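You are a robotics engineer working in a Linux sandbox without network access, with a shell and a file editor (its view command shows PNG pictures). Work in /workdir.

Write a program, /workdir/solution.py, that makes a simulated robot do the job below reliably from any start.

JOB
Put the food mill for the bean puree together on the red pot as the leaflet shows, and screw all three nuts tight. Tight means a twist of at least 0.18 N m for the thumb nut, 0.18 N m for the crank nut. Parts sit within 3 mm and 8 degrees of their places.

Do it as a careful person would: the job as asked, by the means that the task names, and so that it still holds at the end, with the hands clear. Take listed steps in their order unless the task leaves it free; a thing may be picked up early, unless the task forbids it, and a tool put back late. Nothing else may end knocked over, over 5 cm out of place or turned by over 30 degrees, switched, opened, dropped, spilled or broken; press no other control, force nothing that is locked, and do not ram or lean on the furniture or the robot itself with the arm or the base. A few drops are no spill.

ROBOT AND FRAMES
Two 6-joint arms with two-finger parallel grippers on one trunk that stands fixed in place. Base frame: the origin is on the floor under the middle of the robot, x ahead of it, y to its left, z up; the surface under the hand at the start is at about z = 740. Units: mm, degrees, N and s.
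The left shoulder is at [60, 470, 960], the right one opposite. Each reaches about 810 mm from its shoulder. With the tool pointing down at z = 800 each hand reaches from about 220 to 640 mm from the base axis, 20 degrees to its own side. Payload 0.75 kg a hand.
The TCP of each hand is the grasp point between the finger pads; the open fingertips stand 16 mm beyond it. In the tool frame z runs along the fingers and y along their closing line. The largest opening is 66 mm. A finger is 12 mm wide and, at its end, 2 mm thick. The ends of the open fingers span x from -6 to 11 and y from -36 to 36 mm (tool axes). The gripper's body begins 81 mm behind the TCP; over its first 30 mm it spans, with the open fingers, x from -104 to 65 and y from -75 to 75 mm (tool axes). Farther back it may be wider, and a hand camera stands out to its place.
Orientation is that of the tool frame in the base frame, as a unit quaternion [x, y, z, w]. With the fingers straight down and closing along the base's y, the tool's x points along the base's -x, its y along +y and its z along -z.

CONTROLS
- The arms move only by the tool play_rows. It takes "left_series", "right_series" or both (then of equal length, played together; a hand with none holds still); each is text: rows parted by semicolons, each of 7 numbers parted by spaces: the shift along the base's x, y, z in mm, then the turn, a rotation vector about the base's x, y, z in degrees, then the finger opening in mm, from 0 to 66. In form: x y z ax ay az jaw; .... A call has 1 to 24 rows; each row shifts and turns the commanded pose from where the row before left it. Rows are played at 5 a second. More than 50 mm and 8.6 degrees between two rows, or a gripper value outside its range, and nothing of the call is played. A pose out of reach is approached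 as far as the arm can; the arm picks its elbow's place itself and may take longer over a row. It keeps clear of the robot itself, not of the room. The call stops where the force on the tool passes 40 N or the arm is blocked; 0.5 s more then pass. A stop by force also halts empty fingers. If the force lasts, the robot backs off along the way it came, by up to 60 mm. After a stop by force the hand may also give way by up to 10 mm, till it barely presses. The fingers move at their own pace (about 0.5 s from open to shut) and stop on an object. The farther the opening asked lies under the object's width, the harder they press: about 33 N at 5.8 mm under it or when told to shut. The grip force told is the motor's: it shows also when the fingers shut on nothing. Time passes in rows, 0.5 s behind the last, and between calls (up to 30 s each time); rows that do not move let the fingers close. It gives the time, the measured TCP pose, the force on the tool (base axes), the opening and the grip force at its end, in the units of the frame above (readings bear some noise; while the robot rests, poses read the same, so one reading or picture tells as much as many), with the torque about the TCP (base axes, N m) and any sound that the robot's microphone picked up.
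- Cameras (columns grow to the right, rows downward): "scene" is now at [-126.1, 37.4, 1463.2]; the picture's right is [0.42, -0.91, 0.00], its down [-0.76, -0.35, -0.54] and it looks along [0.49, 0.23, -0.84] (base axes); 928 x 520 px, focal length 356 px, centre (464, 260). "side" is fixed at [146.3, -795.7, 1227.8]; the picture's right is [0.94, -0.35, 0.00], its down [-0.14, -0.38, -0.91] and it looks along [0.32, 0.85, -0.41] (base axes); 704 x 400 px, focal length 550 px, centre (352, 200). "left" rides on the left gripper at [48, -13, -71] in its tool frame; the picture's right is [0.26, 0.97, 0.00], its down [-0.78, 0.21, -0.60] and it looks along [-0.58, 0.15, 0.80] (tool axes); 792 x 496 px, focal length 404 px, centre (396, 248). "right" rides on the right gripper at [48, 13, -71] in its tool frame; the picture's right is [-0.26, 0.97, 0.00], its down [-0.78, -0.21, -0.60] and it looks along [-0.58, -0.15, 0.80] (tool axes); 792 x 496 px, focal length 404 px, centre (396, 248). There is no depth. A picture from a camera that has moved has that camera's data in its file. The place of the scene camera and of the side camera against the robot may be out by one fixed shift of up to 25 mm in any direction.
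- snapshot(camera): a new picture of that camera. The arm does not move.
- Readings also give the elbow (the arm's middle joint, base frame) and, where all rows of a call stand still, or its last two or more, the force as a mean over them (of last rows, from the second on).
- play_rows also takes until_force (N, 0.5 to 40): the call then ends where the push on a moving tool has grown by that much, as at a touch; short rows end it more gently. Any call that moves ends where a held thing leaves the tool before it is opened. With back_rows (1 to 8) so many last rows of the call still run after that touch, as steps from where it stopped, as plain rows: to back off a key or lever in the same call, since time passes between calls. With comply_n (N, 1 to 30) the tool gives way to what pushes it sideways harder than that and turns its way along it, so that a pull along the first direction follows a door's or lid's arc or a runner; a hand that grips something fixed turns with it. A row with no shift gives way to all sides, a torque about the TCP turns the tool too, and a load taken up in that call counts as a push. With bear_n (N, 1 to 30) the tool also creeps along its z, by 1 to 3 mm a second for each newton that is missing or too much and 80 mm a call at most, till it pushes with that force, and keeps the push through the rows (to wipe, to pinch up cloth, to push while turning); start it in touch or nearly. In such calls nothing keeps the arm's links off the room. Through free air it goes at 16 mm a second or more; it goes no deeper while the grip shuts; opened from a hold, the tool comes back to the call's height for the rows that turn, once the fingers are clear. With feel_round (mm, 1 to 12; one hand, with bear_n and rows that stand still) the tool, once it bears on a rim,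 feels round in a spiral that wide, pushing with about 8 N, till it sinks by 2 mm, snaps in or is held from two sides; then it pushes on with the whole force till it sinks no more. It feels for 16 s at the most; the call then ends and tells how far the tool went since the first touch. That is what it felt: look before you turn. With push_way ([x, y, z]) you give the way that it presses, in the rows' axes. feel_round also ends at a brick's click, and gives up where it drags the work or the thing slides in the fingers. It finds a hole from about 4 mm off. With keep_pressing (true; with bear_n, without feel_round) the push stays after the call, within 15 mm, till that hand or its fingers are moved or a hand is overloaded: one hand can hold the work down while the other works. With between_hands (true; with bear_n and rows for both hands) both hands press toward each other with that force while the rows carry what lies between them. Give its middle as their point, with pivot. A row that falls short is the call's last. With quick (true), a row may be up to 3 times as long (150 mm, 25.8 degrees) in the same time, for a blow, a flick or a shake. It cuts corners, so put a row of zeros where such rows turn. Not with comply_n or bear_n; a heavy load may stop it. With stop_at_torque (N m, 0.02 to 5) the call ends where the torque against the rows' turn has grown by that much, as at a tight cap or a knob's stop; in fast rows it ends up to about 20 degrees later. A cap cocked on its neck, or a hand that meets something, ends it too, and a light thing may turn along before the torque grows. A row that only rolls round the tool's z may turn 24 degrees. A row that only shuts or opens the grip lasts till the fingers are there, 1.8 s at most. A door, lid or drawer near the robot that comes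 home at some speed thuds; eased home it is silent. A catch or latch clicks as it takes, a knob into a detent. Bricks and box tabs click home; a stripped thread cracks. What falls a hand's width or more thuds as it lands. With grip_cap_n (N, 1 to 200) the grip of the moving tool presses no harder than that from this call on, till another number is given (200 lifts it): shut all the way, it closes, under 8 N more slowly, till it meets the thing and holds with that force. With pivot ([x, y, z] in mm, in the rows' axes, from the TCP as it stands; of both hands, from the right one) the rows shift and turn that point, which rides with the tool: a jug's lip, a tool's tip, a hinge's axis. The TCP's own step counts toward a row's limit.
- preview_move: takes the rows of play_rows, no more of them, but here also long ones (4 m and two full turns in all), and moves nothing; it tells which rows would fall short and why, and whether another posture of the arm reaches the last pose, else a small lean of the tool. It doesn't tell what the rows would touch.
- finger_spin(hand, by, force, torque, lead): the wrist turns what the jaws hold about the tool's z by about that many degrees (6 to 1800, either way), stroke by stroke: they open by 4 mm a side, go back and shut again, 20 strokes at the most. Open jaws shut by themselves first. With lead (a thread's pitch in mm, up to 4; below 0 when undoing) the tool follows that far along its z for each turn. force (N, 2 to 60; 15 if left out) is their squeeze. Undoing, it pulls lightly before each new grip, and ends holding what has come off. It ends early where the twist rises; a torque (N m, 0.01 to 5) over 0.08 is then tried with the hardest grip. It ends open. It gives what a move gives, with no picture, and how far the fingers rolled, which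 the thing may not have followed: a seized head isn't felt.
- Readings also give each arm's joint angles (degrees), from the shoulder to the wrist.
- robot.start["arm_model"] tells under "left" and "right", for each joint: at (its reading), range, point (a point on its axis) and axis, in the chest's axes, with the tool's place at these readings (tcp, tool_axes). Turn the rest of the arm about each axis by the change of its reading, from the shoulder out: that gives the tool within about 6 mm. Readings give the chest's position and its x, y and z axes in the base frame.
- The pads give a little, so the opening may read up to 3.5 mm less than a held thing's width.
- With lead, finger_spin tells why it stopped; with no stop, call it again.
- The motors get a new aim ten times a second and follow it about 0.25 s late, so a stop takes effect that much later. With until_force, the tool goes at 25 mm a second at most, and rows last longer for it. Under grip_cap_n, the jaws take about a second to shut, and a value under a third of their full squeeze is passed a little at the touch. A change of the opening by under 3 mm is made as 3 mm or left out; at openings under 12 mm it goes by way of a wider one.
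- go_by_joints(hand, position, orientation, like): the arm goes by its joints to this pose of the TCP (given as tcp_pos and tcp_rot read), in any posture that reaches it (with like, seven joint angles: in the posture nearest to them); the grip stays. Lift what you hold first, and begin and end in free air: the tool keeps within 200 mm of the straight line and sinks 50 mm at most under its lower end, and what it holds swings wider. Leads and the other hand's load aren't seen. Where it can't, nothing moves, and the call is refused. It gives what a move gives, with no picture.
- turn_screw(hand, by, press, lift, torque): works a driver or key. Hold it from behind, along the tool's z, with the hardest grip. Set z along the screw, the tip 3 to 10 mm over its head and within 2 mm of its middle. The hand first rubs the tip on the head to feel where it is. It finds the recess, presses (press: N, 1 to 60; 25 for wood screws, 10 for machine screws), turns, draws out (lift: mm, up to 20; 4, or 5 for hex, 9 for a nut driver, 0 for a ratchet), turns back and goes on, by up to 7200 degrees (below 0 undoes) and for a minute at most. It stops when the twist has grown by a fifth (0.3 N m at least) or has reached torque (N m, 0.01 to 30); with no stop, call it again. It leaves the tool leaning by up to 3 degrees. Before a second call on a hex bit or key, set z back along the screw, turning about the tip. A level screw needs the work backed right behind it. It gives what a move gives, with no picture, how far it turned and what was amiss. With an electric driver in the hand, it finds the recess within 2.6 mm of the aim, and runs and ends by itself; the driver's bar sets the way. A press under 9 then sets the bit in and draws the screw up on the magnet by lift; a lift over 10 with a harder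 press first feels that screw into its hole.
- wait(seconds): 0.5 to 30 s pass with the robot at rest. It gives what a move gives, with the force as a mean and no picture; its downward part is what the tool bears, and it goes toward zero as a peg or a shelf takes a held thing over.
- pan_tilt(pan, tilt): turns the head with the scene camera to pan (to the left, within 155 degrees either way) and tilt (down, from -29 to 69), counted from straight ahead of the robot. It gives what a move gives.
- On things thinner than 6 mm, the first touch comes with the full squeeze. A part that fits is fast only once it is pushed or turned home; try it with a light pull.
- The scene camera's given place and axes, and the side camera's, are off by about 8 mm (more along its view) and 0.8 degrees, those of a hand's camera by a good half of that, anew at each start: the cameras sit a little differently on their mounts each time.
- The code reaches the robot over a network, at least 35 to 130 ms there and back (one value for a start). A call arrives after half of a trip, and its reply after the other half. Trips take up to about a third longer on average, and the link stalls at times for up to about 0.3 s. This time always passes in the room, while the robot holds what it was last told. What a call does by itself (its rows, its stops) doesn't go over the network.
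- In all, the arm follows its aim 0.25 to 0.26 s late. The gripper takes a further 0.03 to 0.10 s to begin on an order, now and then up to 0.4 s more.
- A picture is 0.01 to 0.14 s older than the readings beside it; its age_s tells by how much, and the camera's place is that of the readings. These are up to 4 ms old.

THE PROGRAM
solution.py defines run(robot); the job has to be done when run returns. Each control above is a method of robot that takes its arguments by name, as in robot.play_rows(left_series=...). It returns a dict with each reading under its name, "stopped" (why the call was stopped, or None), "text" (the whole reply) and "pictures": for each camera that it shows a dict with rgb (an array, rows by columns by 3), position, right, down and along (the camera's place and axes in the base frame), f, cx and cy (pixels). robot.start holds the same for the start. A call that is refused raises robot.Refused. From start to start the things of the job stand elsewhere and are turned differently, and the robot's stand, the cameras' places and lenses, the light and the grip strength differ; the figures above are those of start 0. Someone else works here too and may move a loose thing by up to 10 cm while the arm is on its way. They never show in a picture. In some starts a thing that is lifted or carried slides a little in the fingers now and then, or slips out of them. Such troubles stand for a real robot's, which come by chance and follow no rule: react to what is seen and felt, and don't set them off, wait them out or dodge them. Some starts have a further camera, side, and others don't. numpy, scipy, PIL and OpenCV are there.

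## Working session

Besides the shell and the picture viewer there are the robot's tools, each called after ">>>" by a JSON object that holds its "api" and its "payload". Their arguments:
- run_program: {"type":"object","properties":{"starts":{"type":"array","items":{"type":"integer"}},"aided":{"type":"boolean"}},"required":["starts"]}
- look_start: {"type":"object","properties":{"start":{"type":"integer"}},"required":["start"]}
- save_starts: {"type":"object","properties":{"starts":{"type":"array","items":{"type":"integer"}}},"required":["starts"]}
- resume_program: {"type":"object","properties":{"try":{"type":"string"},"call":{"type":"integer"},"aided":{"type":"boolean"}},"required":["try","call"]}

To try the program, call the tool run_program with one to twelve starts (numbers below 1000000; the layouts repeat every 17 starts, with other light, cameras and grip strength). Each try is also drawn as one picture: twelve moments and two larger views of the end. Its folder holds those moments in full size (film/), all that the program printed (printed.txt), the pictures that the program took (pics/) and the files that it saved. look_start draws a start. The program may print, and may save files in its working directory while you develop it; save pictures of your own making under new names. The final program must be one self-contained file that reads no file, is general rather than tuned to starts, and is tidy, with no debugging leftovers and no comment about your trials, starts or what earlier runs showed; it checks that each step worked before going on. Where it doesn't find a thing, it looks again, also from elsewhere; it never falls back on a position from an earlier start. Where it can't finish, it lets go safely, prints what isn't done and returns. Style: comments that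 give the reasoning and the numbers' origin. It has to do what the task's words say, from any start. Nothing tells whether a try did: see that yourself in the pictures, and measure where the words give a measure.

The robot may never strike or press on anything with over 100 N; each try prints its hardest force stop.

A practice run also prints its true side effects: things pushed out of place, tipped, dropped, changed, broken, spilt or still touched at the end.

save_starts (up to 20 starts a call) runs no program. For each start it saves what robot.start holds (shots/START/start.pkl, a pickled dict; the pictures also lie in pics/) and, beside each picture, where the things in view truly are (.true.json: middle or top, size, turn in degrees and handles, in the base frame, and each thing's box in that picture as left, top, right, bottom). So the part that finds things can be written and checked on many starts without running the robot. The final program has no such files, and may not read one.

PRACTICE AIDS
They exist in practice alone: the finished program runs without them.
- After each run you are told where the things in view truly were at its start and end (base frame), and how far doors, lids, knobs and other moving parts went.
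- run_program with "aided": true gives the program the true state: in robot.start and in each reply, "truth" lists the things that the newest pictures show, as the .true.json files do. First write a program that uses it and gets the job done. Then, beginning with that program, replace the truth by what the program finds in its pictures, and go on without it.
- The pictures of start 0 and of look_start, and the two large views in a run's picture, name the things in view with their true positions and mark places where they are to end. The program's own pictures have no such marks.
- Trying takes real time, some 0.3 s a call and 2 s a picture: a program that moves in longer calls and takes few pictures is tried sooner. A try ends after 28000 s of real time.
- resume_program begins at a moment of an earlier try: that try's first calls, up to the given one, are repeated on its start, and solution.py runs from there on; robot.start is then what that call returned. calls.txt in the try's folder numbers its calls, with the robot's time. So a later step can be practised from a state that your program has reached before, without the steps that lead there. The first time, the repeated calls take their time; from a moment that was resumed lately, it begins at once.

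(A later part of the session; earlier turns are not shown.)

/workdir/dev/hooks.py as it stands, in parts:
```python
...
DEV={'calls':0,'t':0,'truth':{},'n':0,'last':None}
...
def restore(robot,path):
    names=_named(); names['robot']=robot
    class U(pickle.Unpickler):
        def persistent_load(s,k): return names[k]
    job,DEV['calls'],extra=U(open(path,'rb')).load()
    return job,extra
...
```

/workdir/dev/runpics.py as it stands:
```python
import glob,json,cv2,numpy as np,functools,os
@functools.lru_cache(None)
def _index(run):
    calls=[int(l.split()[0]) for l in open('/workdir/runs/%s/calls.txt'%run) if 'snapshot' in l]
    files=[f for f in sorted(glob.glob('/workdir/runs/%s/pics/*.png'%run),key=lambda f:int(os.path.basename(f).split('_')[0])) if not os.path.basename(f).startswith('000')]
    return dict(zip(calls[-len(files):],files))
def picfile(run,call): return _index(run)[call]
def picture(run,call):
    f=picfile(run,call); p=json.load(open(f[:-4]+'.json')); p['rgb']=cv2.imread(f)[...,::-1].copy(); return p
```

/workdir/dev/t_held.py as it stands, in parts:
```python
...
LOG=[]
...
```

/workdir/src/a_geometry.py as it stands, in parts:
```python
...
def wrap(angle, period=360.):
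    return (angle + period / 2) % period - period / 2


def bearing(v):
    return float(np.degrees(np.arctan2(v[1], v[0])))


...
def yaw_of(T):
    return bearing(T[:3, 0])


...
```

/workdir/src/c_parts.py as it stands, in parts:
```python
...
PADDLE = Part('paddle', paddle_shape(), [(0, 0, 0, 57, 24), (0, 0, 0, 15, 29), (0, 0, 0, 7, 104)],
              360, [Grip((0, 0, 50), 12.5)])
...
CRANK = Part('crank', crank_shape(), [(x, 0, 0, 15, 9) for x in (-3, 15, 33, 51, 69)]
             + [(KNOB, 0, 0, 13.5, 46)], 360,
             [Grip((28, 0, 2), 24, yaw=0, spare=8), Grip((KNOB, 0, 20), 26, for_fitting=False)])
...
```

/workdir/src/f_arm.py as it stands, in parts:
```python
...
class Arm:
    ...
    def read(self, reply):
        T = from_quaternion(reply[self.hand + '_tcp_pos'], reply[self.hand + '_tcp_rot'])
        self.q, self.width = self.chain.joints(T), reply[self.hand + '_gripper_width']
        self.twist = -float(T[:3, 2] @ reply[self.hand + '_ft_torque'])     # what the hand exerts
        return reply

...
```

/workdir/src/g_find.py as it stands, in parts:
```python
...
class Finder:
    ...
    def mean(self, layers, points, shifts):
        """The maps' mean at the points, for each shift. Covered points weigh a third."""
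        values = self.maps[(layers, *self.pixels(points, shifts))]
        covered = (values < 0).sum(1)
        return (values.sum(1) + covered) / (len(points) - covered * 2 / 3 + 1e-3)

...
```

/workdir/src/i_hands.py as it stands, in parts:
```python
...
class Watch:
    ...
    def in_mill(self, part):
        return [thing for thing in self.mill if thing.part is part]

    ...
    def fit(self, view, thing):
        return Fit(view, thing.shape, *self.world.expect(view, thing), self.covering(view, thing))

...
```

View /workdir/runs/027_start60/film.png

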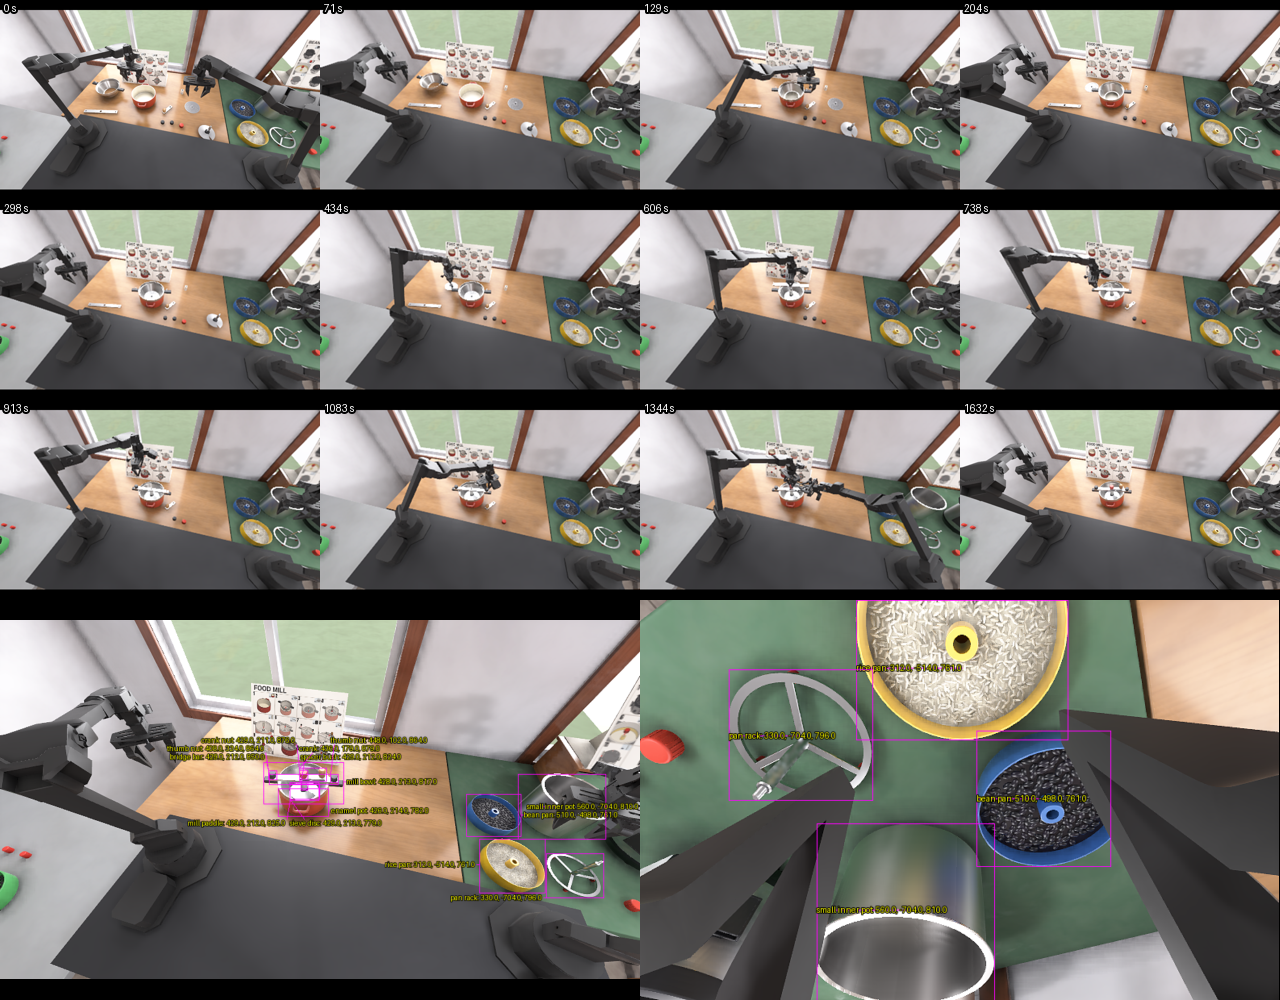

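```bash
cd /workdir && cat dev/t_held.py | head -40; cat src/d_vision.py
```

```text
"""Replay the in-hand checks of runs: python dev/t_held.py NAMEFILTER RUN..."""
exec(open("/workdir/dev/sim.py").read()); exec(open('/workdir/dev/runpics.py').read())
import re
_h=open('/workdir/dev/hooks.py').read(); exec(_h[_h.index('def _named'):_h.index('_run=')]); DEV={}
LOG=[]
def note(*a):
    if a[0]=='  moved': LOG.append('MOVED %.2f>%.2f'%(a[2],a[3]))
def trace(b,view,thing,fit,good): LOG.append('sup %.2f shown %.2f'%(fit.support,fit.shown)); IMS.append(overlay(view,[(thing.part.shape,fit.T)],3,True))
IMS=[]
def last_job(run):
    f=max(glob.glob('/workdir/runs/%s/ck_*.pkl'%run),key=os.path.getmtime); return restore(None,f)[0]
def nums(t): return [float(x) for x in re.findall(r'-?\d+\.?\d*',t)]
PARTS={p.name:p for p in MARKS}
if __name__=='__main__':
  for run in sys.argv[2:]:
    job=last_job(run); cam={int(l.split()[0]):l.split()[1] for l in open('/workdir/runs/%s/fits.txt'%run)}
    for l in open('/workdir/runs/%s/notes.txt'%run):
        m=re.match(r'\[(\d+) \d+s\] (.*)',l)
        if not m: continue
        call,t=int(m[1]),m[2]
        if t.startswith('gripped'): name=re.match(r'gripped ([a-z ]+) ',t)[1]; width=nums(t)[0]; held=None
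        if 'in hand was' in t and re.search(sys.argv[1],name) and call in cam:
            arm=getattr(job,cam[call]); v=nums(t); arm.width=width
            if held is None:
                T=inv(pose(turn=v[3:]))@inv(DOWN); T[:3,3]=-T[:3,:3]@v[:3]
                held=job.held[arm.hand]=job.world.assume(Thing(PARTS[name],arm.hand),T,JUST_GRIPPED); print(run,name)
            arm.look=lambda:View(arm.hand,picture(run,call),arm.q); LOG.clear(); T0=held.T
            try: job.check_grip(arm,job.look(arm))
            except Trouble as e: LOG.append('TROUBLE')
            d=change_between(DOWN@inv(DOWN),held.T@inv(T0)); print('  ',call,*LOG,'shift',(held.T-T0)[:3,3].round(1),'turn',d[3:].round(1))
  if IMS: sheet(IMS[:24],'/tmp/a.png',6,260,300)


# ----------------------------------------------------------------------------------------
# Pictures, and fitting a model's edges to them.
# ----------------------------------------------------------------------------------------

class View:
    """One picture with what was read when it was taken."""

    def __init__(self, camera, picture, joints=None):
        self.camera, self.joints = camera, joints
        self.rgb = np.asarray(picture['rgb'])
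        self.f = float(picture['f'])
        self.centre = np.array([picture['cx'], picture['cy']], float) - 0.5
        self.given = np.eye(4)
        u, _, vt = np.linalg.svd(np.array([picture['right'], picture['down'], picture['along']]).T)
        self.given[:3, :3], self.given[:3, 3] = u @ vt, picture['position']
        self.blocked = np.zeros(self.rgb.shape[:2], np.uint8)
        self.find_slopes()

    def find_slopes(self):
        # On a log scale an edge is about as strong in shadow as in sunlight.
        soft = cv2.GaussianBlur(self.rgb.astype(np.float32), (0, 0), 0.9)
        level = np.log(soft + 0.35 * soft.mean() + 10)
        self.slopes = [cv2.Scharr(level, -1, 1, 0) / 32, cv2.Scharr(level, -1, 0, 1) / 32]

    def reduced(self, scale):
        """A copy with `scale` times as many pixels each way."""
        view = copy.copy(self)
        view.rgb, view.blocked = (cv2.resize(layer, None, fx=scale, fy=scale,
                                             interpolation=cv2.INTER_AREA)
                                  for layer in (self.rgb, self.blocked))
        view.f, view.centre = self.f * scale, (self.centre + 0.5) * scale - 0.5
        view.find_slopes()
        return view

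    def project(self, points):
        return points[..., :2] / np.maximum(points[..., 2:], 1.) * self.f + self.centre

    def block(self, points, margin):
        """Mark the convex hull of these points (camera frame) as covered."""
        hull = cv2.convexHull(np.clip(self.project(points), -2e4, 2e4).astype(np.int32))
        cv2.fillConvexPoly(self.blocked, hull, 1)
        cv2.polylines(self.blocked, [hull], True, 1, 2 * margin + 1)

    def is_open(self, pixels):
        """Which of the pixels lie in the picture and aren't covered."""
        height, width = self.blocked.shape
        u, v = np.rint(pixels[..., 0]).astype(int), np.rint(pixels[..., 1]).astype(int)
        inside = (u >= 2) & (v >= 2) & (u < width - 2) & (v < height - 2)
        return inside & (self.blocked[v * inside, u * inside] == 0)

    def edge_strength(self, pixels, normals):
        """The colour slope across the lines with these normals; 0 for edges that run otherwise."""
        grid = pixels.astype(np.float32)
        dx, dy = (cv2.remap(s, grid, None, cv2.INTER_LINEAR) for s in self.slopes)
        nx, ny = normals[:, 0, None, None], normals[:, 1, None, None]
        across, along = ((dx * nx + dy * ny) ** 2).sum(2), ((dy * nx - dx * ny) ** 2).sum(2)
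        return np.sqrt(across) * (across / (across + along + 1e-9)) ** 3


class Outline:
    """The edge points of a shape at pose T (camera frame) that the picture can show."""

    def __init__(self, view, shape, T, others=()):
        eye = inv(T)[:3, 3]
        points, tangents = shape.edges(eye)
        seen = carried(T, points)
        keep = (seen[:, 2] > 25) & ~shape.hides(points, eye)
        self.possible = int(keep.sum())
        for other, T_other in others:
            back = inv(T_other)
            keep &= ~other.hides(carried(back, seen), back[:3, 3])
        pixels = view.project(seen)
        run = view.project(seen + 0.01 * tangents @ T[:3, :3].T) - pixels
        length = np.linalg.norm(run, axis=1)
        # An edge that points at the camera shrinks to a dot and tells nothing.
        keep &= view.is_open(pixels) & (length > 0.002 * view.f / np.maximum(seen[:, 2], 1))
        self.keep = keep
        self.points, self.pixels, seen = points[keep], pixels[keep], seen[keep]
        self.normals = run[keep, ::-1] * (1, -1) / length[keep, None]
        # How far each point moves along its normal for a change of T.
        push = np.c_[self.normals, -(self.normals * seen[:, :2]).sum(1) / seen[:, 2]]
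        push = (push * view.f / seen[:, 2:]) @ T[:3, :3]
        self.gain = np.c_[push, np.cross(self.points, push) * RAD]

    def __len__(self):
        return len(self.points)

    def profiles(self, view, reach, step):
        """Edge strength along each normal, from -reach to reach pixels."""
        offsets = np.arange(-reach, reach + step / 2, step)
        pixels = self.pixels[:, None] + offsets[:, None] * self.normals[:, None]
        return offsets, view.edge_strength(pixels, self.normals) * view.is_open(pixels)


FAINT_EDGE = 0.03       # log-colour slope per pixel: above the wood's grain and the sensor's


def nearest_edges(view, outline, reach):
    """For each outline point: the offset of the best edge close by, and a weight from 0 to 1."""
    offsets, strength = outline.profiles(view, reach + 0.5, 0.5)
    left, mid, right = strength[:, :-2], strength[:, 1:-1], strength[:, 2:]
    worth = (mid >= left) * (mid > right) * mid ** 2 / (mid ** 2 + FAINT_EDGE ** 2)
    best = np.argmax(worth * np.sqrt(mid) * np.exp(-2 * (offsets[1:-1] / reach) ** 2), axis=1)
    a, b, c, weight = (x[np.arange(len(best)), best] for x in (left, mid, right, worth))
    fraction = np.clip((a - c) / np.minimum(2 * (a - 2 * b + c), -1e-9), -0.5, 0.5)
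    return offsets[1:-1][best] + 0.5 * fraction, weight


def best_change(view, outline, mean, spread):
    """The change of pose that lays the outline on most edges, by annealed sampling from the
    prior (mean, spread). It looks at all points at once, so single wrong edges don't catch it."""
    rng = np.random.default_rng(0)
    gain = outline.gain @ spread
    wobble = np.linalg.norm(gain, axis=1)
    reach = int(np.clip(3 * wobble.max() + 3, 4, 90))
    _, strength = outline.profiles(view, reach, 0.5)
    peaks = strength >= cv2.dilate(strength, np.ones((1, 5), np.uint8))
    worth = (peaks * strength ** 2 / (strength ** 2 + FAINT_EDGE ** 2)).astype(np.float32)
    base, rows = outline.gain @ mean + reach, np.arange(len(outline))
    draws = rng.standard_normal((1200, 6))
    width = max(float(np.median(wobble)) / 2.5, 1.)
    while True:
        lobe = np.exp(-0.5 * (np.arange(-int(6 * width), int(6 * width) + 1) / (2 * width)) ** 2)
        padded = np.pad(worth, ((0, 0), (len(lobe) // 2,) * 2))
        reward = np.max([w * padded[:, i:i + worth.shape[1]] for i, w in enumerate(lobe)], axis=0)
        for _ in range(2):
            where = np.clip(np.rint(2 * (base + draws @ gain.T)), 0, 4 * reach).astype(int)
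            # The prior only breaks ties: three sigma cost what 4 % of the outline bring.
            score = reward[rows, where].mean(1) - 0.004 * (draws ** 2).sum(1)
            elite = draws[np.argsort(-score)[:60]]
            step = (elite[rng.integers(60, size=1140)] - elite[rng.integers(60, size=1140)])
            draws = np.vstack([elite, elite[rng.integers(60, size=1140)]
                               + step * rng.uniform(0.1, 0.8, (1140, 1))])
        if width <= 0.7:
            return mean + spread @ elite[0]
        width = max(width / 1.6, 0.7)


def best_yaw(view, shape, T, others, within):
    """T, turned about the part's axis so that most of the outline lies on edges. This is for
    parts that are round but for a few small features."""
    def support(yaw):
        outline = Outline(view, shape, T @ upright((0, 0, 0), yaw), others)
        if len(outline) < 12:
            return 0.
        offset, weight = nearest_edges(view, outline, 3.)
        # A point that the picture can't show counts as much as one that is hardly borne out.
        return np.sum(weight * np.exp(-0.5 * (offset / 1.5) ** 2) - 0.25)

    # Another yaw has to win by more than a few chance hits.
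    yaws = np.r_[0, np.arange(-within, within, 1 + within / 90)]
    return T @ upright((0, 0, 0), max(yaws, key=lambda yaw: support(yaw) + 3 * (yaw == 0)))


class Fit:
    """A shape fitted to a picture. Near the pose T (camera frame), the edges ask for
    root @ change = wish, each row with unit variance. `support` is the share of the
    outline that lies on an edge, `shown` the share that the picture can show at all."""

    def __init__(self, view, shape, guess, covariance, others=()):
        self.camera, self.joints, self.given = view.camera, view.joints, view.given
        self.T, self.support, self.shown = guess, 0., 0.
        spread = np.linalg.cholesky(covariance + 1e-8 * np.eye(6))
        firmness = np.linalg.inv(spread @ spread.T)
        outline = Outline(view, shape, guess, others)
        if len(outline) < 12:
            return
        self.T = nudged(guess, best_change(view, outline, np.zeros(6), spread))
        for reach in (4., 3., 2.5, 2.):
            outline = Outline(view, shape, self.T, others)
            if len(outline) < 12:
                return
            offset, weight = nearest_edges(view, outline, reach)
            back, change = change_between(self.T, guess), np.zeros(6)
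            # Neighbouring points share the model's errors: they count as 40 at 0.6 px each.
            scale = min(1., 40 / len(outline)) / 0.6 ** 2
            for _ in range(5):
                miss = offset - outline.gain @ change
                trust = scale * weight / (1 + (miss / (0.35 * reach)) ** 2) ** 2
                normal = outline.gain.T @ (trust[:, None] * outline.gain)
                pull = outline.gain.T @ (trust * offset)
                change = np.linalg.solve(normal + firmness, pull + firmness @ back)
            self.T = nudged(self.T, change)
        self.root = np.linalg.cholesky(normal + 1e-7 * np.eye(6)).T
        self.wish = np.linalg.solve(self.root.T, pull - normal @ change)
        self.support = float(np.mean(weight * np.exp(-0.5 * (miss / 1.2) ** 2)))
        self.shown = len(outline) / outline.possible


def fit_twice(view, shape, guess, covariance, others=()):
    """A far guess has another outline than the true pose, so a second go may do better."""
    first = Fit(view, shape, guess, covariance, others)
    if first.support > .85:
        return first
    return max(first, Fit(view, shape, first.T, covariance, others), key=lambda fit: fit.support)
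```

```bash
cd /workdir && tail -22 runs/027_start60/notes.txt; tail -14 runs/027_start50/notes.txt; tail -20 runs/027_start60/fits.txt
```

```text
[744 1516s] stroke 5.41 0.11 None
[751 1524s] regrip: nut up 1.47 [426.8  214.69] w 27.0 drag 0.09
[753 1531s] stroke 5.87 0.11 None
[758 1537s] regrip: nut up 0.77 [427.34 214.19] w 26.6 drag 0.03
[760 1544s] stroke 6.15 -0.09 eft hand): the torque grew by the amount asked; th
[762 1545s] fork off by [-3.68  4.58  2.96  0.43 -0.23  0.68]
[763 1547s] fork off by [-4.03  2.42  1.61  0.33  0.06  0.28]
[767 1552s] regrip: nut up 1.06 [427.31 214.39] w 26.6 drag 0.11
[778 1561s] tighten 0.07 [0.   0.12 0.16 0.14 0.25 0.2  0.22 0.17 0.27 0.26 0.29]
[784 1567s] regrip: nut up 1.37 [426.42 214.17] w 26.2 drag 0.1
[793 1575s] tighten 0.07 [0.   0.19 0.24 0.28 0.27 0.32 0.28 0.32 0.39]
[801 1591s] === checkpoint 10_0 call 801 cpu 167
[803 1596s] seen [True, True, True, None, None, False, True, True]
[803 1596s] crank askew -5.7
[810 1609s] gripped crank 24.7 [-0.03 -0.    0.29]
[812 1613s] dragged [ 0.39 -0.56 -0.62  0.02  0.11 -0.45]
[816 1618s] seen [True, True, True, None, None, False, True, True]
[816 1618s] crank askew -0.73
[818 1622s] seen [True, True, True, None, None, False, True, True]
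[818 1622s] bowl askew -1.02
[818 1622s] === checkpoint 11_0 call 818 cpu 173
[823 1632s] end cpu 173
[824 1589s] tighten 0.06 [0.   0.21 0.22 0.21 0.26 0.27 0.28 0.27 0.28 0.29 0.26]
[830 1595s] regrip: nut up 0.1 [433.04 195.68] w 26.7 drag 0.04
[837 1600s] tighten 0.06 [0.   0.2  0.14 0.27 0.23 0.34 0.36]
[845 1615s] === checkpoint 10_1 call 845 cpu 210
[848 1623s] seen [True, True, True, None, None, True, True, True]
[848 1623s] crank askew -6.58
[856 1636s] gripped crank 24.6 [ 0.14 -0.    0.18]
[858 1639s] dragged [-0.33  0.84  0.41 -0.17 -0.12 -0.02]
[862 1645s] seen [True, True, True, None, None, True, True, True]
[862 1645s] crank askew -1.39
[864 1647s] seen [True, True, True, None, None, True, True, True]
[864 1647s] bowl askew -3.19
[864 1647s] === checkpoint 11_1 call 864 cpu 214
[869 1657s] end cpu 214
803 left crank  OK sup 0.81 shown 0.75 [ 0.04 -0.01  0.09  0.06 -0.05 -0.05]
805 left crank  OK sup 0.75 shown 0.55 [ 0.5   0.11 -0.19  0.2   0.21  0.03]
808 left crank  OK sup 0.68 shown 0.55 [0.03 0.23 0.04 0.04 0.11 0.01]
816 left mill bowl  OK sup 0.73 shown 0.58 [ 0.47 -0.29 -0.07  0.1   0.02  0.26]
816 left pot  OK sup 0.77 shown 0.19 [ 1.38  1.15  0.16 -0.24  0.13  0.14]
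816 left paddle  OK sup 0.75 shown 0.30 [-0.23  0.15  0.07  0.17 -0.16 -3.97]
816 left bridge bar  -- sup 0.00 shown 0.00 [0. 0. 0. 0. 0. 0.]
816 left thumb nut  -- sup 0.00 shown 0.00 [0. 0. 0. 0. 0. 0.]
816 left thumb nut  -- sup 0.05 shown 0.63 [-0.71 -0.4   0.04  0.01 -0.01 -0.01]
816 left crank  OK sup 0.82 shown 0.73 [-0.24 -0.45  0.05  0.26  0.16 -0.29]
816 left crank nut  OK sup 0.85 shown 1.00 [ 0.14  0.04 -0.01  0.01 -0.    0.  ]
816 left crank  OK sup 0.82 shown 0.73 [-0.04 -0.03  0.06  0.25  0.16  0.03]
818 left mill bowl  OK sup 0.72 shown 0.58 [-0.18  0.23 -0.04  0.15  0.02 -0.03]
818 left pot  OK sup 0.76 shown 0.18 [ 1.33  1.32 -0.02  0.06  0.03 -0.1 ]
818 left paddle  OK sup 0.68 shown 0.30 [ 0.18 -0.02  0.25 -0.   -0.23  0.25]
818 left bridge bar  -- sup 0.00 shown 0.00 [0. 0. 0. 0. 0. 0.]
818 left thumb nut  -- sup 0.00 shown 0.00 [0. 0. 0. 0. 0. 0.]
818 left thumb nut  -- sup 0.04 shown 0.65 [ 0.45  0.5  -0.06 -0.    0.01  0.01]
818 left crank  OK sup 0.81 shown 0.73 [-0.18 -0.05  0.11  0.21  0.09 -0.  ]
818 left crank nut  OK sup 0.83 shown 1.00 [-0.06  0.09 -0.   -0.03 -0.   -0.  ]
```

```bash
cd /workdir && cat > dev/t_off.py <<'EOF'
"""measured offsets from the pot at the last checkpoint, against the truth"""
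exec(open('/workdir/dev/t_held.py').read().split("if __name__")[0])
def note(*a): pass
def trace(b,view,thing,fit,good): LOG.append('%s %.2f/%.2f'%(thing.part.name[:4],fit.support,fit.shown))
def truth(run):
    T={}
    for l in open('runs/%s/truth.txt'%run):
        m=re.match(r'(\d+) (.*?) \[(.*?)\] yaw (\S+)',l); T[m[2]]=(np.array([float(x) for x in m[3].split(',')])[:2],float(m[4]))
    return T
E=[]
for d in sorted(sum((glob.glob('runs/'+a) for a in sys.argv[1:]),[])):
    run=d[5:]; f=glob.glob(d+'/ck_11_*.pkl')[0]
    job,_=restore(None,f); call=DEV['calls']; T=truth(run)
    pot,bowl=job.mill[:2]; nut=job.mill[-1]; pad=job.in_mill(PADDLE)[0]; cr=job.in_mill(CRANK)[0]
    m=(bowl.place-pot.place)[:2]; t=T['mill bowl'][0]-T['enamel pot'][0]
    m2=(nut.place-pot.place)[:2]; t2=T['crank nut'][0]-T['enamel pot'][0]
    ya=wrap(yaw_of(bowl.T)-yaw_of(pot.T),180); yt=wrap(T['mill bowl'][1]-T['enamel pot'][1],180)
    yc=wrap(yaw_of(cr.T)-yaw_of(pot.T),180); ytc=wrap(T['crank'][1]-T['enamel pot'][1],180)
    E.append(np.r_[m-t,m2-t2,ya-yt,yc-ytc])
    print(run,'bowl',m.round(1),t,'nut',m2.round(1),t2,'yaw %.1f %.0f crank %.1f %.0f'%(ya,yt,yc,ytc),'pot yaw %.0f'%yaw_of(pot.T),'outward %.0f'%bearing(pot.place-job.left.chain.shoulder))
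E=np.array(E); print(E.mean(0).round(2),E.std(0).round(2))
EOF
python dev/t_off.py '026*' '027*'
```

```text
026_start35 bowl [ 1.7 -0.8] [2. 0.] nut [ 0.6 -1.9] [ 0. -2.] yaw -0.3 -1 crank 1.1 1 pot yaw 86 outward -40
026_start37 bowl [ 0.3 -0.4] [1. 0.] nut [ 0.7 -0.7] [ 1. -1.] yaw -2.3 -2 crank 2.6 3 pot yaw 69 outward -33
026_start38 bowl [ 1.4 -0.8] [ 2. -1.] nut [ 2.1 -0.6] [ 2. -1.] yaw -1.9 -3 crank -0.8 -1 pot yaw 91 outward -42
026_start40 bowl [ 0.3 -1.9] [ 0. -2.] nut [-2.  -1.4] [-2. -1.] yaw 0.8 0 crank 4.3 4 pot yaw -140 outward -40
026_start41 bowl [ 1.1 -1.3] [ 1. -1.] nut [ 1.4 -3.2] [ 1. -3.] yaw -1.4 -1 crank 0.6 1 pot yaw 93 outward -43
026_start45 bowl [ 1.1 -0.5] [ 1. -2.] nut [ 2.7 -1.3] [ 2. -3.] yaw -0.1 0 crank 3.8 4 pot yaw 65 outward -32
026_start47 bowl [ 0.9 -1.6] [ 2. -1.] nut [ 1.5 -2.4] [ 1. -2.] yaw -1.6 -1 crank -0.3 1 pot yaw 82 outward -33
026_start48 bowl [1.5 0.8] [2. 1.] nut [1.  0.5] [1. 1.] yaw -0.7 -1 crank 1.7 2 pot yaw 102 outward -36
027_start50 bowl [ 0.9 -1.3] [ 1. -1.] nut [ 1.7 -1. ] [ 2. -1.] yaw -3.2 -4 crank -1.5 -1 pot yaw 88 outward -36
027_start51 bowl [ 1.1 -1.7] [ 2. -1.] nut [ 1.2 -2.9] [ 1. -2.] yaw -1.4 -1 crank 2.3 3 pot yaw 75 outward -34
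027_start52 bowl [ 1.5 -0.9] [1. 0.] nut [ 2. -1.] [ 2. -1.] yaw -1.4 -1 crank 1.2 1 pot yaw 87 outward -37
027_start53 bowl [ 0.5 -0.9] [ 0. -2.] nut [ 1.7 -1.3] [ 1. -2.] yaw 0.6 0 crank 3.0 2 pot yaw 90 outward -45
027_start54 bowl [ 0.3 -1.6] [ 1. -2.] nut [ 1.1 -2.8] [ 1. -3.] yaw -2.5 -2 crank -0.3 0 pot yaw 72 outward -33
027_start56 bowl [ 1.7 -0.7] [ 2. -1.] nut [0.5 0.4] [0. 0.] yaw -0.0 -1 crank 2.8 3 pot yaw 69 outward -48
027_start59 bowl [ 1.4 -1.4] [ 1. -1.] nut [ 0.8 -2.1] [ 1. -2.] yaw 0.6 0 crank 2.5 3 pot yaw 96 outward -36
027_start60 bowl [ 1.5 -1. ] [ 2. -1.] nut [ 2.2 -2.3] [ 3. -3.] yaw -1.0 -1 crank 1.7 1 pot yaw 101 outward -35
027_start61 bowl [ 1.1 -1.1] [ 1. -2.] nut [ 1.3 -2.8] [ 1. -4.] yaw -0.7 0 crank 1.3 1 pot yaw 94 outward -36
027_start63 bowl [1.1 1.4] [ 1. -1.] nut [ 2.5 -0.2] [ 2. -3.] yaw 0.3 -1 crank 2.4 1 pot yaw 88 outward -31
027_start66 bowl [ 0.9 -0.9] [ 1. -2.] nut [ 1.6 -1.4] [ 1. -2.] yaw -2.7 -2 crank -0.1 1 pot yaw 81 outward -42
027_start67 bowl [1.9 0. ] [ 2. -1.] nut [ 1.4 -0.1] [ 1. -1.] yaw 0.8 0 crank 5.0 4 pot yaw 91 outward -38
[-0.19  0.22  0.21  0.37  0.19 -0.04] [0.45 0.86 0.4  0.82 0.65 0.67]
```

```bash
cd /workdir && for d in runs/026* runs/027*; do echo -n "${d:5}: "; grep -E "askew" $d/notes.txt | awk '{printf "%s%s ", substr($3,1,1), $5}'; echo; done; cat src/k_fetch.py | sed -n 1,200p
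```

```text
026_start35: b-4.1 b-0.89 c-2.45 c-8.65 c-1.87 b-0.29 
026_start37: b-2.64 c-1.35 c-9.56 c1.27 b-2.29 
026_start38: b-1.81 c1.71 c-2.47 b-1.91 
026_start40: b-1.16 c-5.69 c-17.89 c-0.31 b0.76 
026_start41: b-9.38 b-1.21 c-1.3 c-8.33 c-1.57 b-1.37 
026_start45: b0.41 c-9.69 c0.02 c-0.59 c-7.96 c0.45 b-0.15 
026_start47: b-5.3 b-1.51 c6.06 c-2.11 b-1.58 
026_start48: b-13.97 b-1.23 c-5.12 c-6.68 c-1.23 b-0.69 
027_start50: b-2.96 b-2.73 c2.08 c-6.58 c-1.39 b-3.19 
027_start51: b-1.7 b-1.78 c0.16 c-7.75 c0.25 b-1.35 
027_start52: b-9.17 b-1.06 c2.91 c-1.26 b-1.35 
027_start53: b-6.38 b0.74 c-1.19 c-8.46 c-0.83 b0.59 
027_start54: b-2.59 c1.03 c-2.82 c-1.23 b-2.47 
027_start56: b-6.21 b-0.77 c1.6 c-6.66 c-0.8 b-0.01 
027_start59: b-8.7 b0.95 c-0.02 c-9.5 c-1.24 b0.56 
027_start60: b-0.71 c-0.15 c-5.7 c-0.73 b-1.02 
027_start61: b-6.86 b-0.84 c0.2 c-7.01 c-0.51 b-0.75 
027_start63: b-1.64 c1.02 c-4.28 c-1.44 b0.31 
027_start66: b-2.51 c1.73 c-4.3 c-0.86 b-2.69 
027_start67: b-4.82 b-0.81 c-2.6 c-11.39 c0.51 b0.8 


# ----------------------------------------------------------------------------------------
# Bringing each part into the left hand. Only that hand can stand upright over the mill, so
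# what it can't take upright is first put down nearer to it, by either hand.
# ----------------------------------------------------------------------------------------

# From the left shoulder in plan view, how far away a part should stand at most to be taken in
# each way.
FARTHEST = {UPRIGHT: 565, TILTED: 680, RIGHT_HAND: np.inf}


class Fetching(Dragging):
    def spots(self, room, thing, arm, way):
        """Free places on the table for this arm to put the thing, each with a cost, best first.
        The left arm keeps off the strip that the right one needs for handing over."""
        places = grid(*WORK_AREA, 14.).reshape(-1, 3) + self.world.table * UP
        left, right, far = (np.hypot(*(places - point)[:, :2].T) for point in (
            self.left.chain.shoulder, self.right.chain.shoulder, thing.place))
        rings, radius = room.rings, 60 if thing.part in (SIEVE, PADDLE) else 15
        gap = (np.hypot(places[:, :1] - rings[:, 0], places[:, 1:2] - rings[:, 1])
               - rings[:, 3]).min(1) - radius
        cost = np.maximum(50 - gap, 0) / 2 + np.maximum(left - FARTHEST[way] + 40, 0) / 8
        if arm is self.right:
            own, cost = right, cost + np.maximum(right - 540, 0) / 12 + far / 300
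        else:
            own, cost = left, cost + np.maximum(800 - right, 0) / 12 + far / 80
        cost += np.maximum(280 - own, 0) / 4
        free = (gap > 10) & (own > 200) & (own < 725)
        free &= left < FARTHEST[way] + 45 * (arm is self.left)
        return [(cost[i], places[i]) for i in np.argsort(cost)
                if free[i] and self.on_table([(*places[i, :2], 0, radius, 0)])]

    def plan_move(self, thing, options, without=(), reserved=(), seat=None):
        """The arm, the grasp and the new pose for putting the thing off the `reserved` rings.
        The first of the `options` that works is used: an arm, and how the thing is taken next."""
        room = self.room(thing, *without)
        later = self.room(thing, *without, reserved=reserved, spare=3.)
        for arm, way in options:
            def suits(there):
                return (self.on_table(bodies_at(thing.part, there))
                        and later.gap_round(thing.part, there) > 10
                        and can_take(later, way, thing.part, there, seat))

            carry = plan_carry(room, arm.hand, thing.part, thing.T,
                               self.spots(later, thing, arm, way), suits)
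            if carry:
                return (arm, *carry)
        return None

    def plan(self, thing, seat, *without):
        """The same for a part that is due; the pose is None if it can go straight to its seat."""
        if thing.rise is None:                  # the hand goes where it went to lay it there
            without, seat = self.mill, None
        room = self.room(thing, *without)
        grasp = fitting_grasp(room, thing.part, thing.T, seat)
        if grasp:
            return self.left, grasp, None
        options = [(self.left, UPRIGHT), (self.right, UPRIGHT)]
        if not can_take(room, TILTED, thing.part, thing.T):
            options.append((self.right, TILTED))
        # Farther out still, the hand tilts so much that it can only bring the part a bit nearer.
        options += [(arm, way) for arm, way in ((self.left, TILTED), (self.right, RIGHT_HAND))
                    if norm((thing.place - arm.chain.shoulder)[:2]) > FARTHEST[TILTED]]
        return self.plan_move(thing, options, without, seat=seat)

    def take(self, thing, planner, plan):
        """Have a close look at the thing and plan anew. Then take it, and put it down again if
        the plan says so."""
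        arm, grasp, _ = plan
        looking = Grasp(grasp.grip, grasp.yaw, min(grasp.tilt, 28))    # more straightens the wrist
        thing = self.inspect(arm, thing, thing.T @ looking.G)
        plan = thing and planner(thing)
        note('plan', thing and thing.part.name, plan and (plan[0].hand, plan[1].yaw, plan[1].tilt, plan[1].lean, plan[2] is not None and plan[2][:2, 3].round()))
        if plan and plan[0] is arm and self.pick(arm, thing, plan[1]) and plan[2] is not None:
            self.set_down(arm, plan[2])

    def clear_away(self, thing, reserved):
        """Put the thing somewhere off the reserved rings. Tells False if there is no way."""
        def planner(thing):
            options = [(arm, way) for way in FARTHEST for arm in (self.left, self.right)]
            return self.plan_move(thing, options, reserved=reserved)

        note('blocker', thing.part.name)
        plan = planner(thing)
        if plan:
            self.take(thing, planner, plan)
        return plan is not None

    def movable(self, without):
        """The other loose parts, the nearest first."""
        return sorted((thing for thing in self.standing if thing is not without
                       and thing.part.grips and thing not in self.mill),
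                      key=lambda thing: norm(thing.place - without.place))

    def rake(self, bar):
        """Near the platform the hand has no room to straddle the bar. Reach behind it with both
        fingers, tilted away from the platform, and draw it out. Tells False if there is no way."""
        arm, side = self.left, np.sign(bar.T[0, 1])
        out = side * bar.T[:3, 1] * np.clip(PLATFORM[0] + 100 - bar.place[0], 25, 80)
        swept = np.vstack([bodies_at(BAR, shifted(bar.T, share * out)) for share in (.3, .7, 1)])
        for other in self.movable(bar):
            if gap_between(bodies_at(other.part, other.T), swept) < 10:
                return self.clear_away(other, swept + (0, 0, 0, 30, 0))
        behind, room = Grip((0, -side * 29, 3), Arm.OPEN, spare=0), self.room(bar)
        costs = {grasp: grasp.cost + room.cost('left', bar.T @ grasp.G, Arm.OPEN) for grasp in (
            Grasp(behind, yaw + skew, tilt) for yaw in (90, 270) for skew in (0, 6, -6)
            for tilt in (15, 25, 35, -15, -25, -35))}
        grasp = min(costs, key=costs.get)
        note('plan', 'rake', out, grasp.yaw, grasp.tilt, costs[grasp])
        if costs[grasp] == np.inf or room.gap_round(BAR, shifted(bar.T, out)) < 5:
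            return False
        if self.inspect(arm, bar, bar.T @ grasp.G) is bar and self.reach_round(arm, bar, grasp):
            start, gap = arm.tool, out / norm(out) * 8      # between the fingers and the bar
            arm.glide(shifted(start, out + gap), PAD, speed=4., touching=True)
            arm.glide(shifted(start, out + 3 * UP), PAD, touching=True)
            self.world.assume(bar, shifted(bar.T, out), NUDGED)
        self.withdraw(arm, Arm.OPEN)
        return True

    def draw_pot(self, pot, site):
        """Clear one thing away from the site or from the way there, or else draw the pot there.
        Tells True if there was nothing left to do."""
        reserved, costs = self.hindrances(pot, site)
        blockers = [thing for thing in costs if costs[thing] >= self.SHUT_IN]
        note('site', 'pot at', pot.place[:2], yaw_of(pot.T), 'to', site[:2, 3], yaw_of(site), [b.part.name for b in blockers])
        if any(self.clear_away(thing, reserved + (0, 0, 0, 15, 0)) for thing in blockers):
            return False
        if site is pot.T:
            return True
        if self.IN_THE_WAY in costs.values():
            raise Trouble('the way of the pot can not be cleared')
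        self.drag(*self.by_top(pot, site))
        return False

    def place_pot(self):
        """Have the pot stand where the mill can be built on it, with room round it."""
        arm = self.left
        for _ in range(16):
            if self.mill:
                self.view_mill()
                pot = self.mill[0]
            else:
                pot = self.require(POT)
                facing = upright((0, 0, 0), bearing(pot.place - arm.chain.shoulder)) @ DOWN
                pot = self.inspect(arm, pot, facing)
            if pot and self.draw_pot(pot, pot.T if work_cost(self.world, pot.T, 0) < np.inf
                                     else self.best_site(pot)):
                self.mill = self.mill or [pot]
                return
        raise Trouble('the pot could not be brought within reach')

    def free_from_mill(self, thing):
        """Draw the mill away from a thing that stands too near to it. If it can't be worked on
        there, put the thing aside and bring the mill back."""
        pot = self.mill[0]
        home = mill_at(self.world, pot.T)
        self.draw_pot(pot, self.best_site(pot, thing))
        self.view_mill()
        if work_cost(self.world, pot.T, 0) == np.inf:
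            self.clear_away(thing, home + (0, 0, 0, 40, 0))
            self.place_pot()

    def make_room(self, thing, seat):
        """Move what is in the way of taking the thing or of handing it over: the loose part or
        the mill that alone is to blame, or else the nearest."""
        others = self.movable(thing)
        for other in others:
            plan = self.plan(thing, seat, other)
            if plan:
                places = [thing.place] + ([] if plan[2] is None else [plan[2][:3, 3]])
                if self.clear_away(other, [(x, y, 0, 100, 0) for x, y, _ in places]):
                    return
        if thing.part is BAR and thing.place[0] < PLATFORM[0] + 90 and self.rake(thing):
            return
        by_mill = self.mill and thing.rise == 0 and gap_between(
            bodies_at(thing.part, thing.T), mill_at(self.world, self.mill[0].T)) < 90
        if not (by_mill and self.plan(thing, seat, *self.mill)):
            for other in others:
                if (norm(other.place - thing.place) < 160
                        and self.clear_away(other, [(*thing.place[:2], 0, 160, 0)])):
                    return
        if not by_mill:
            raise Trouble('no way is found to take up the %s' % thing.part.name)
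        self.free_from_mill(thing)

    def fetch(self, part, seat):
        """Get the part into the left hand, upright and turned so that it can go on the seat."""
        for _ in range(10):
            thing = self.require(part)
            plan = self.plan(thing, seat)
            if plan:
                self.take(thing, lambda thing: self.plan(thing, seat), plan)
            else:
                self.make_room(thing, seat)
            if self.held['left']:
                return
        raise Trouble('the %s could not be taken up' % part.name)
```

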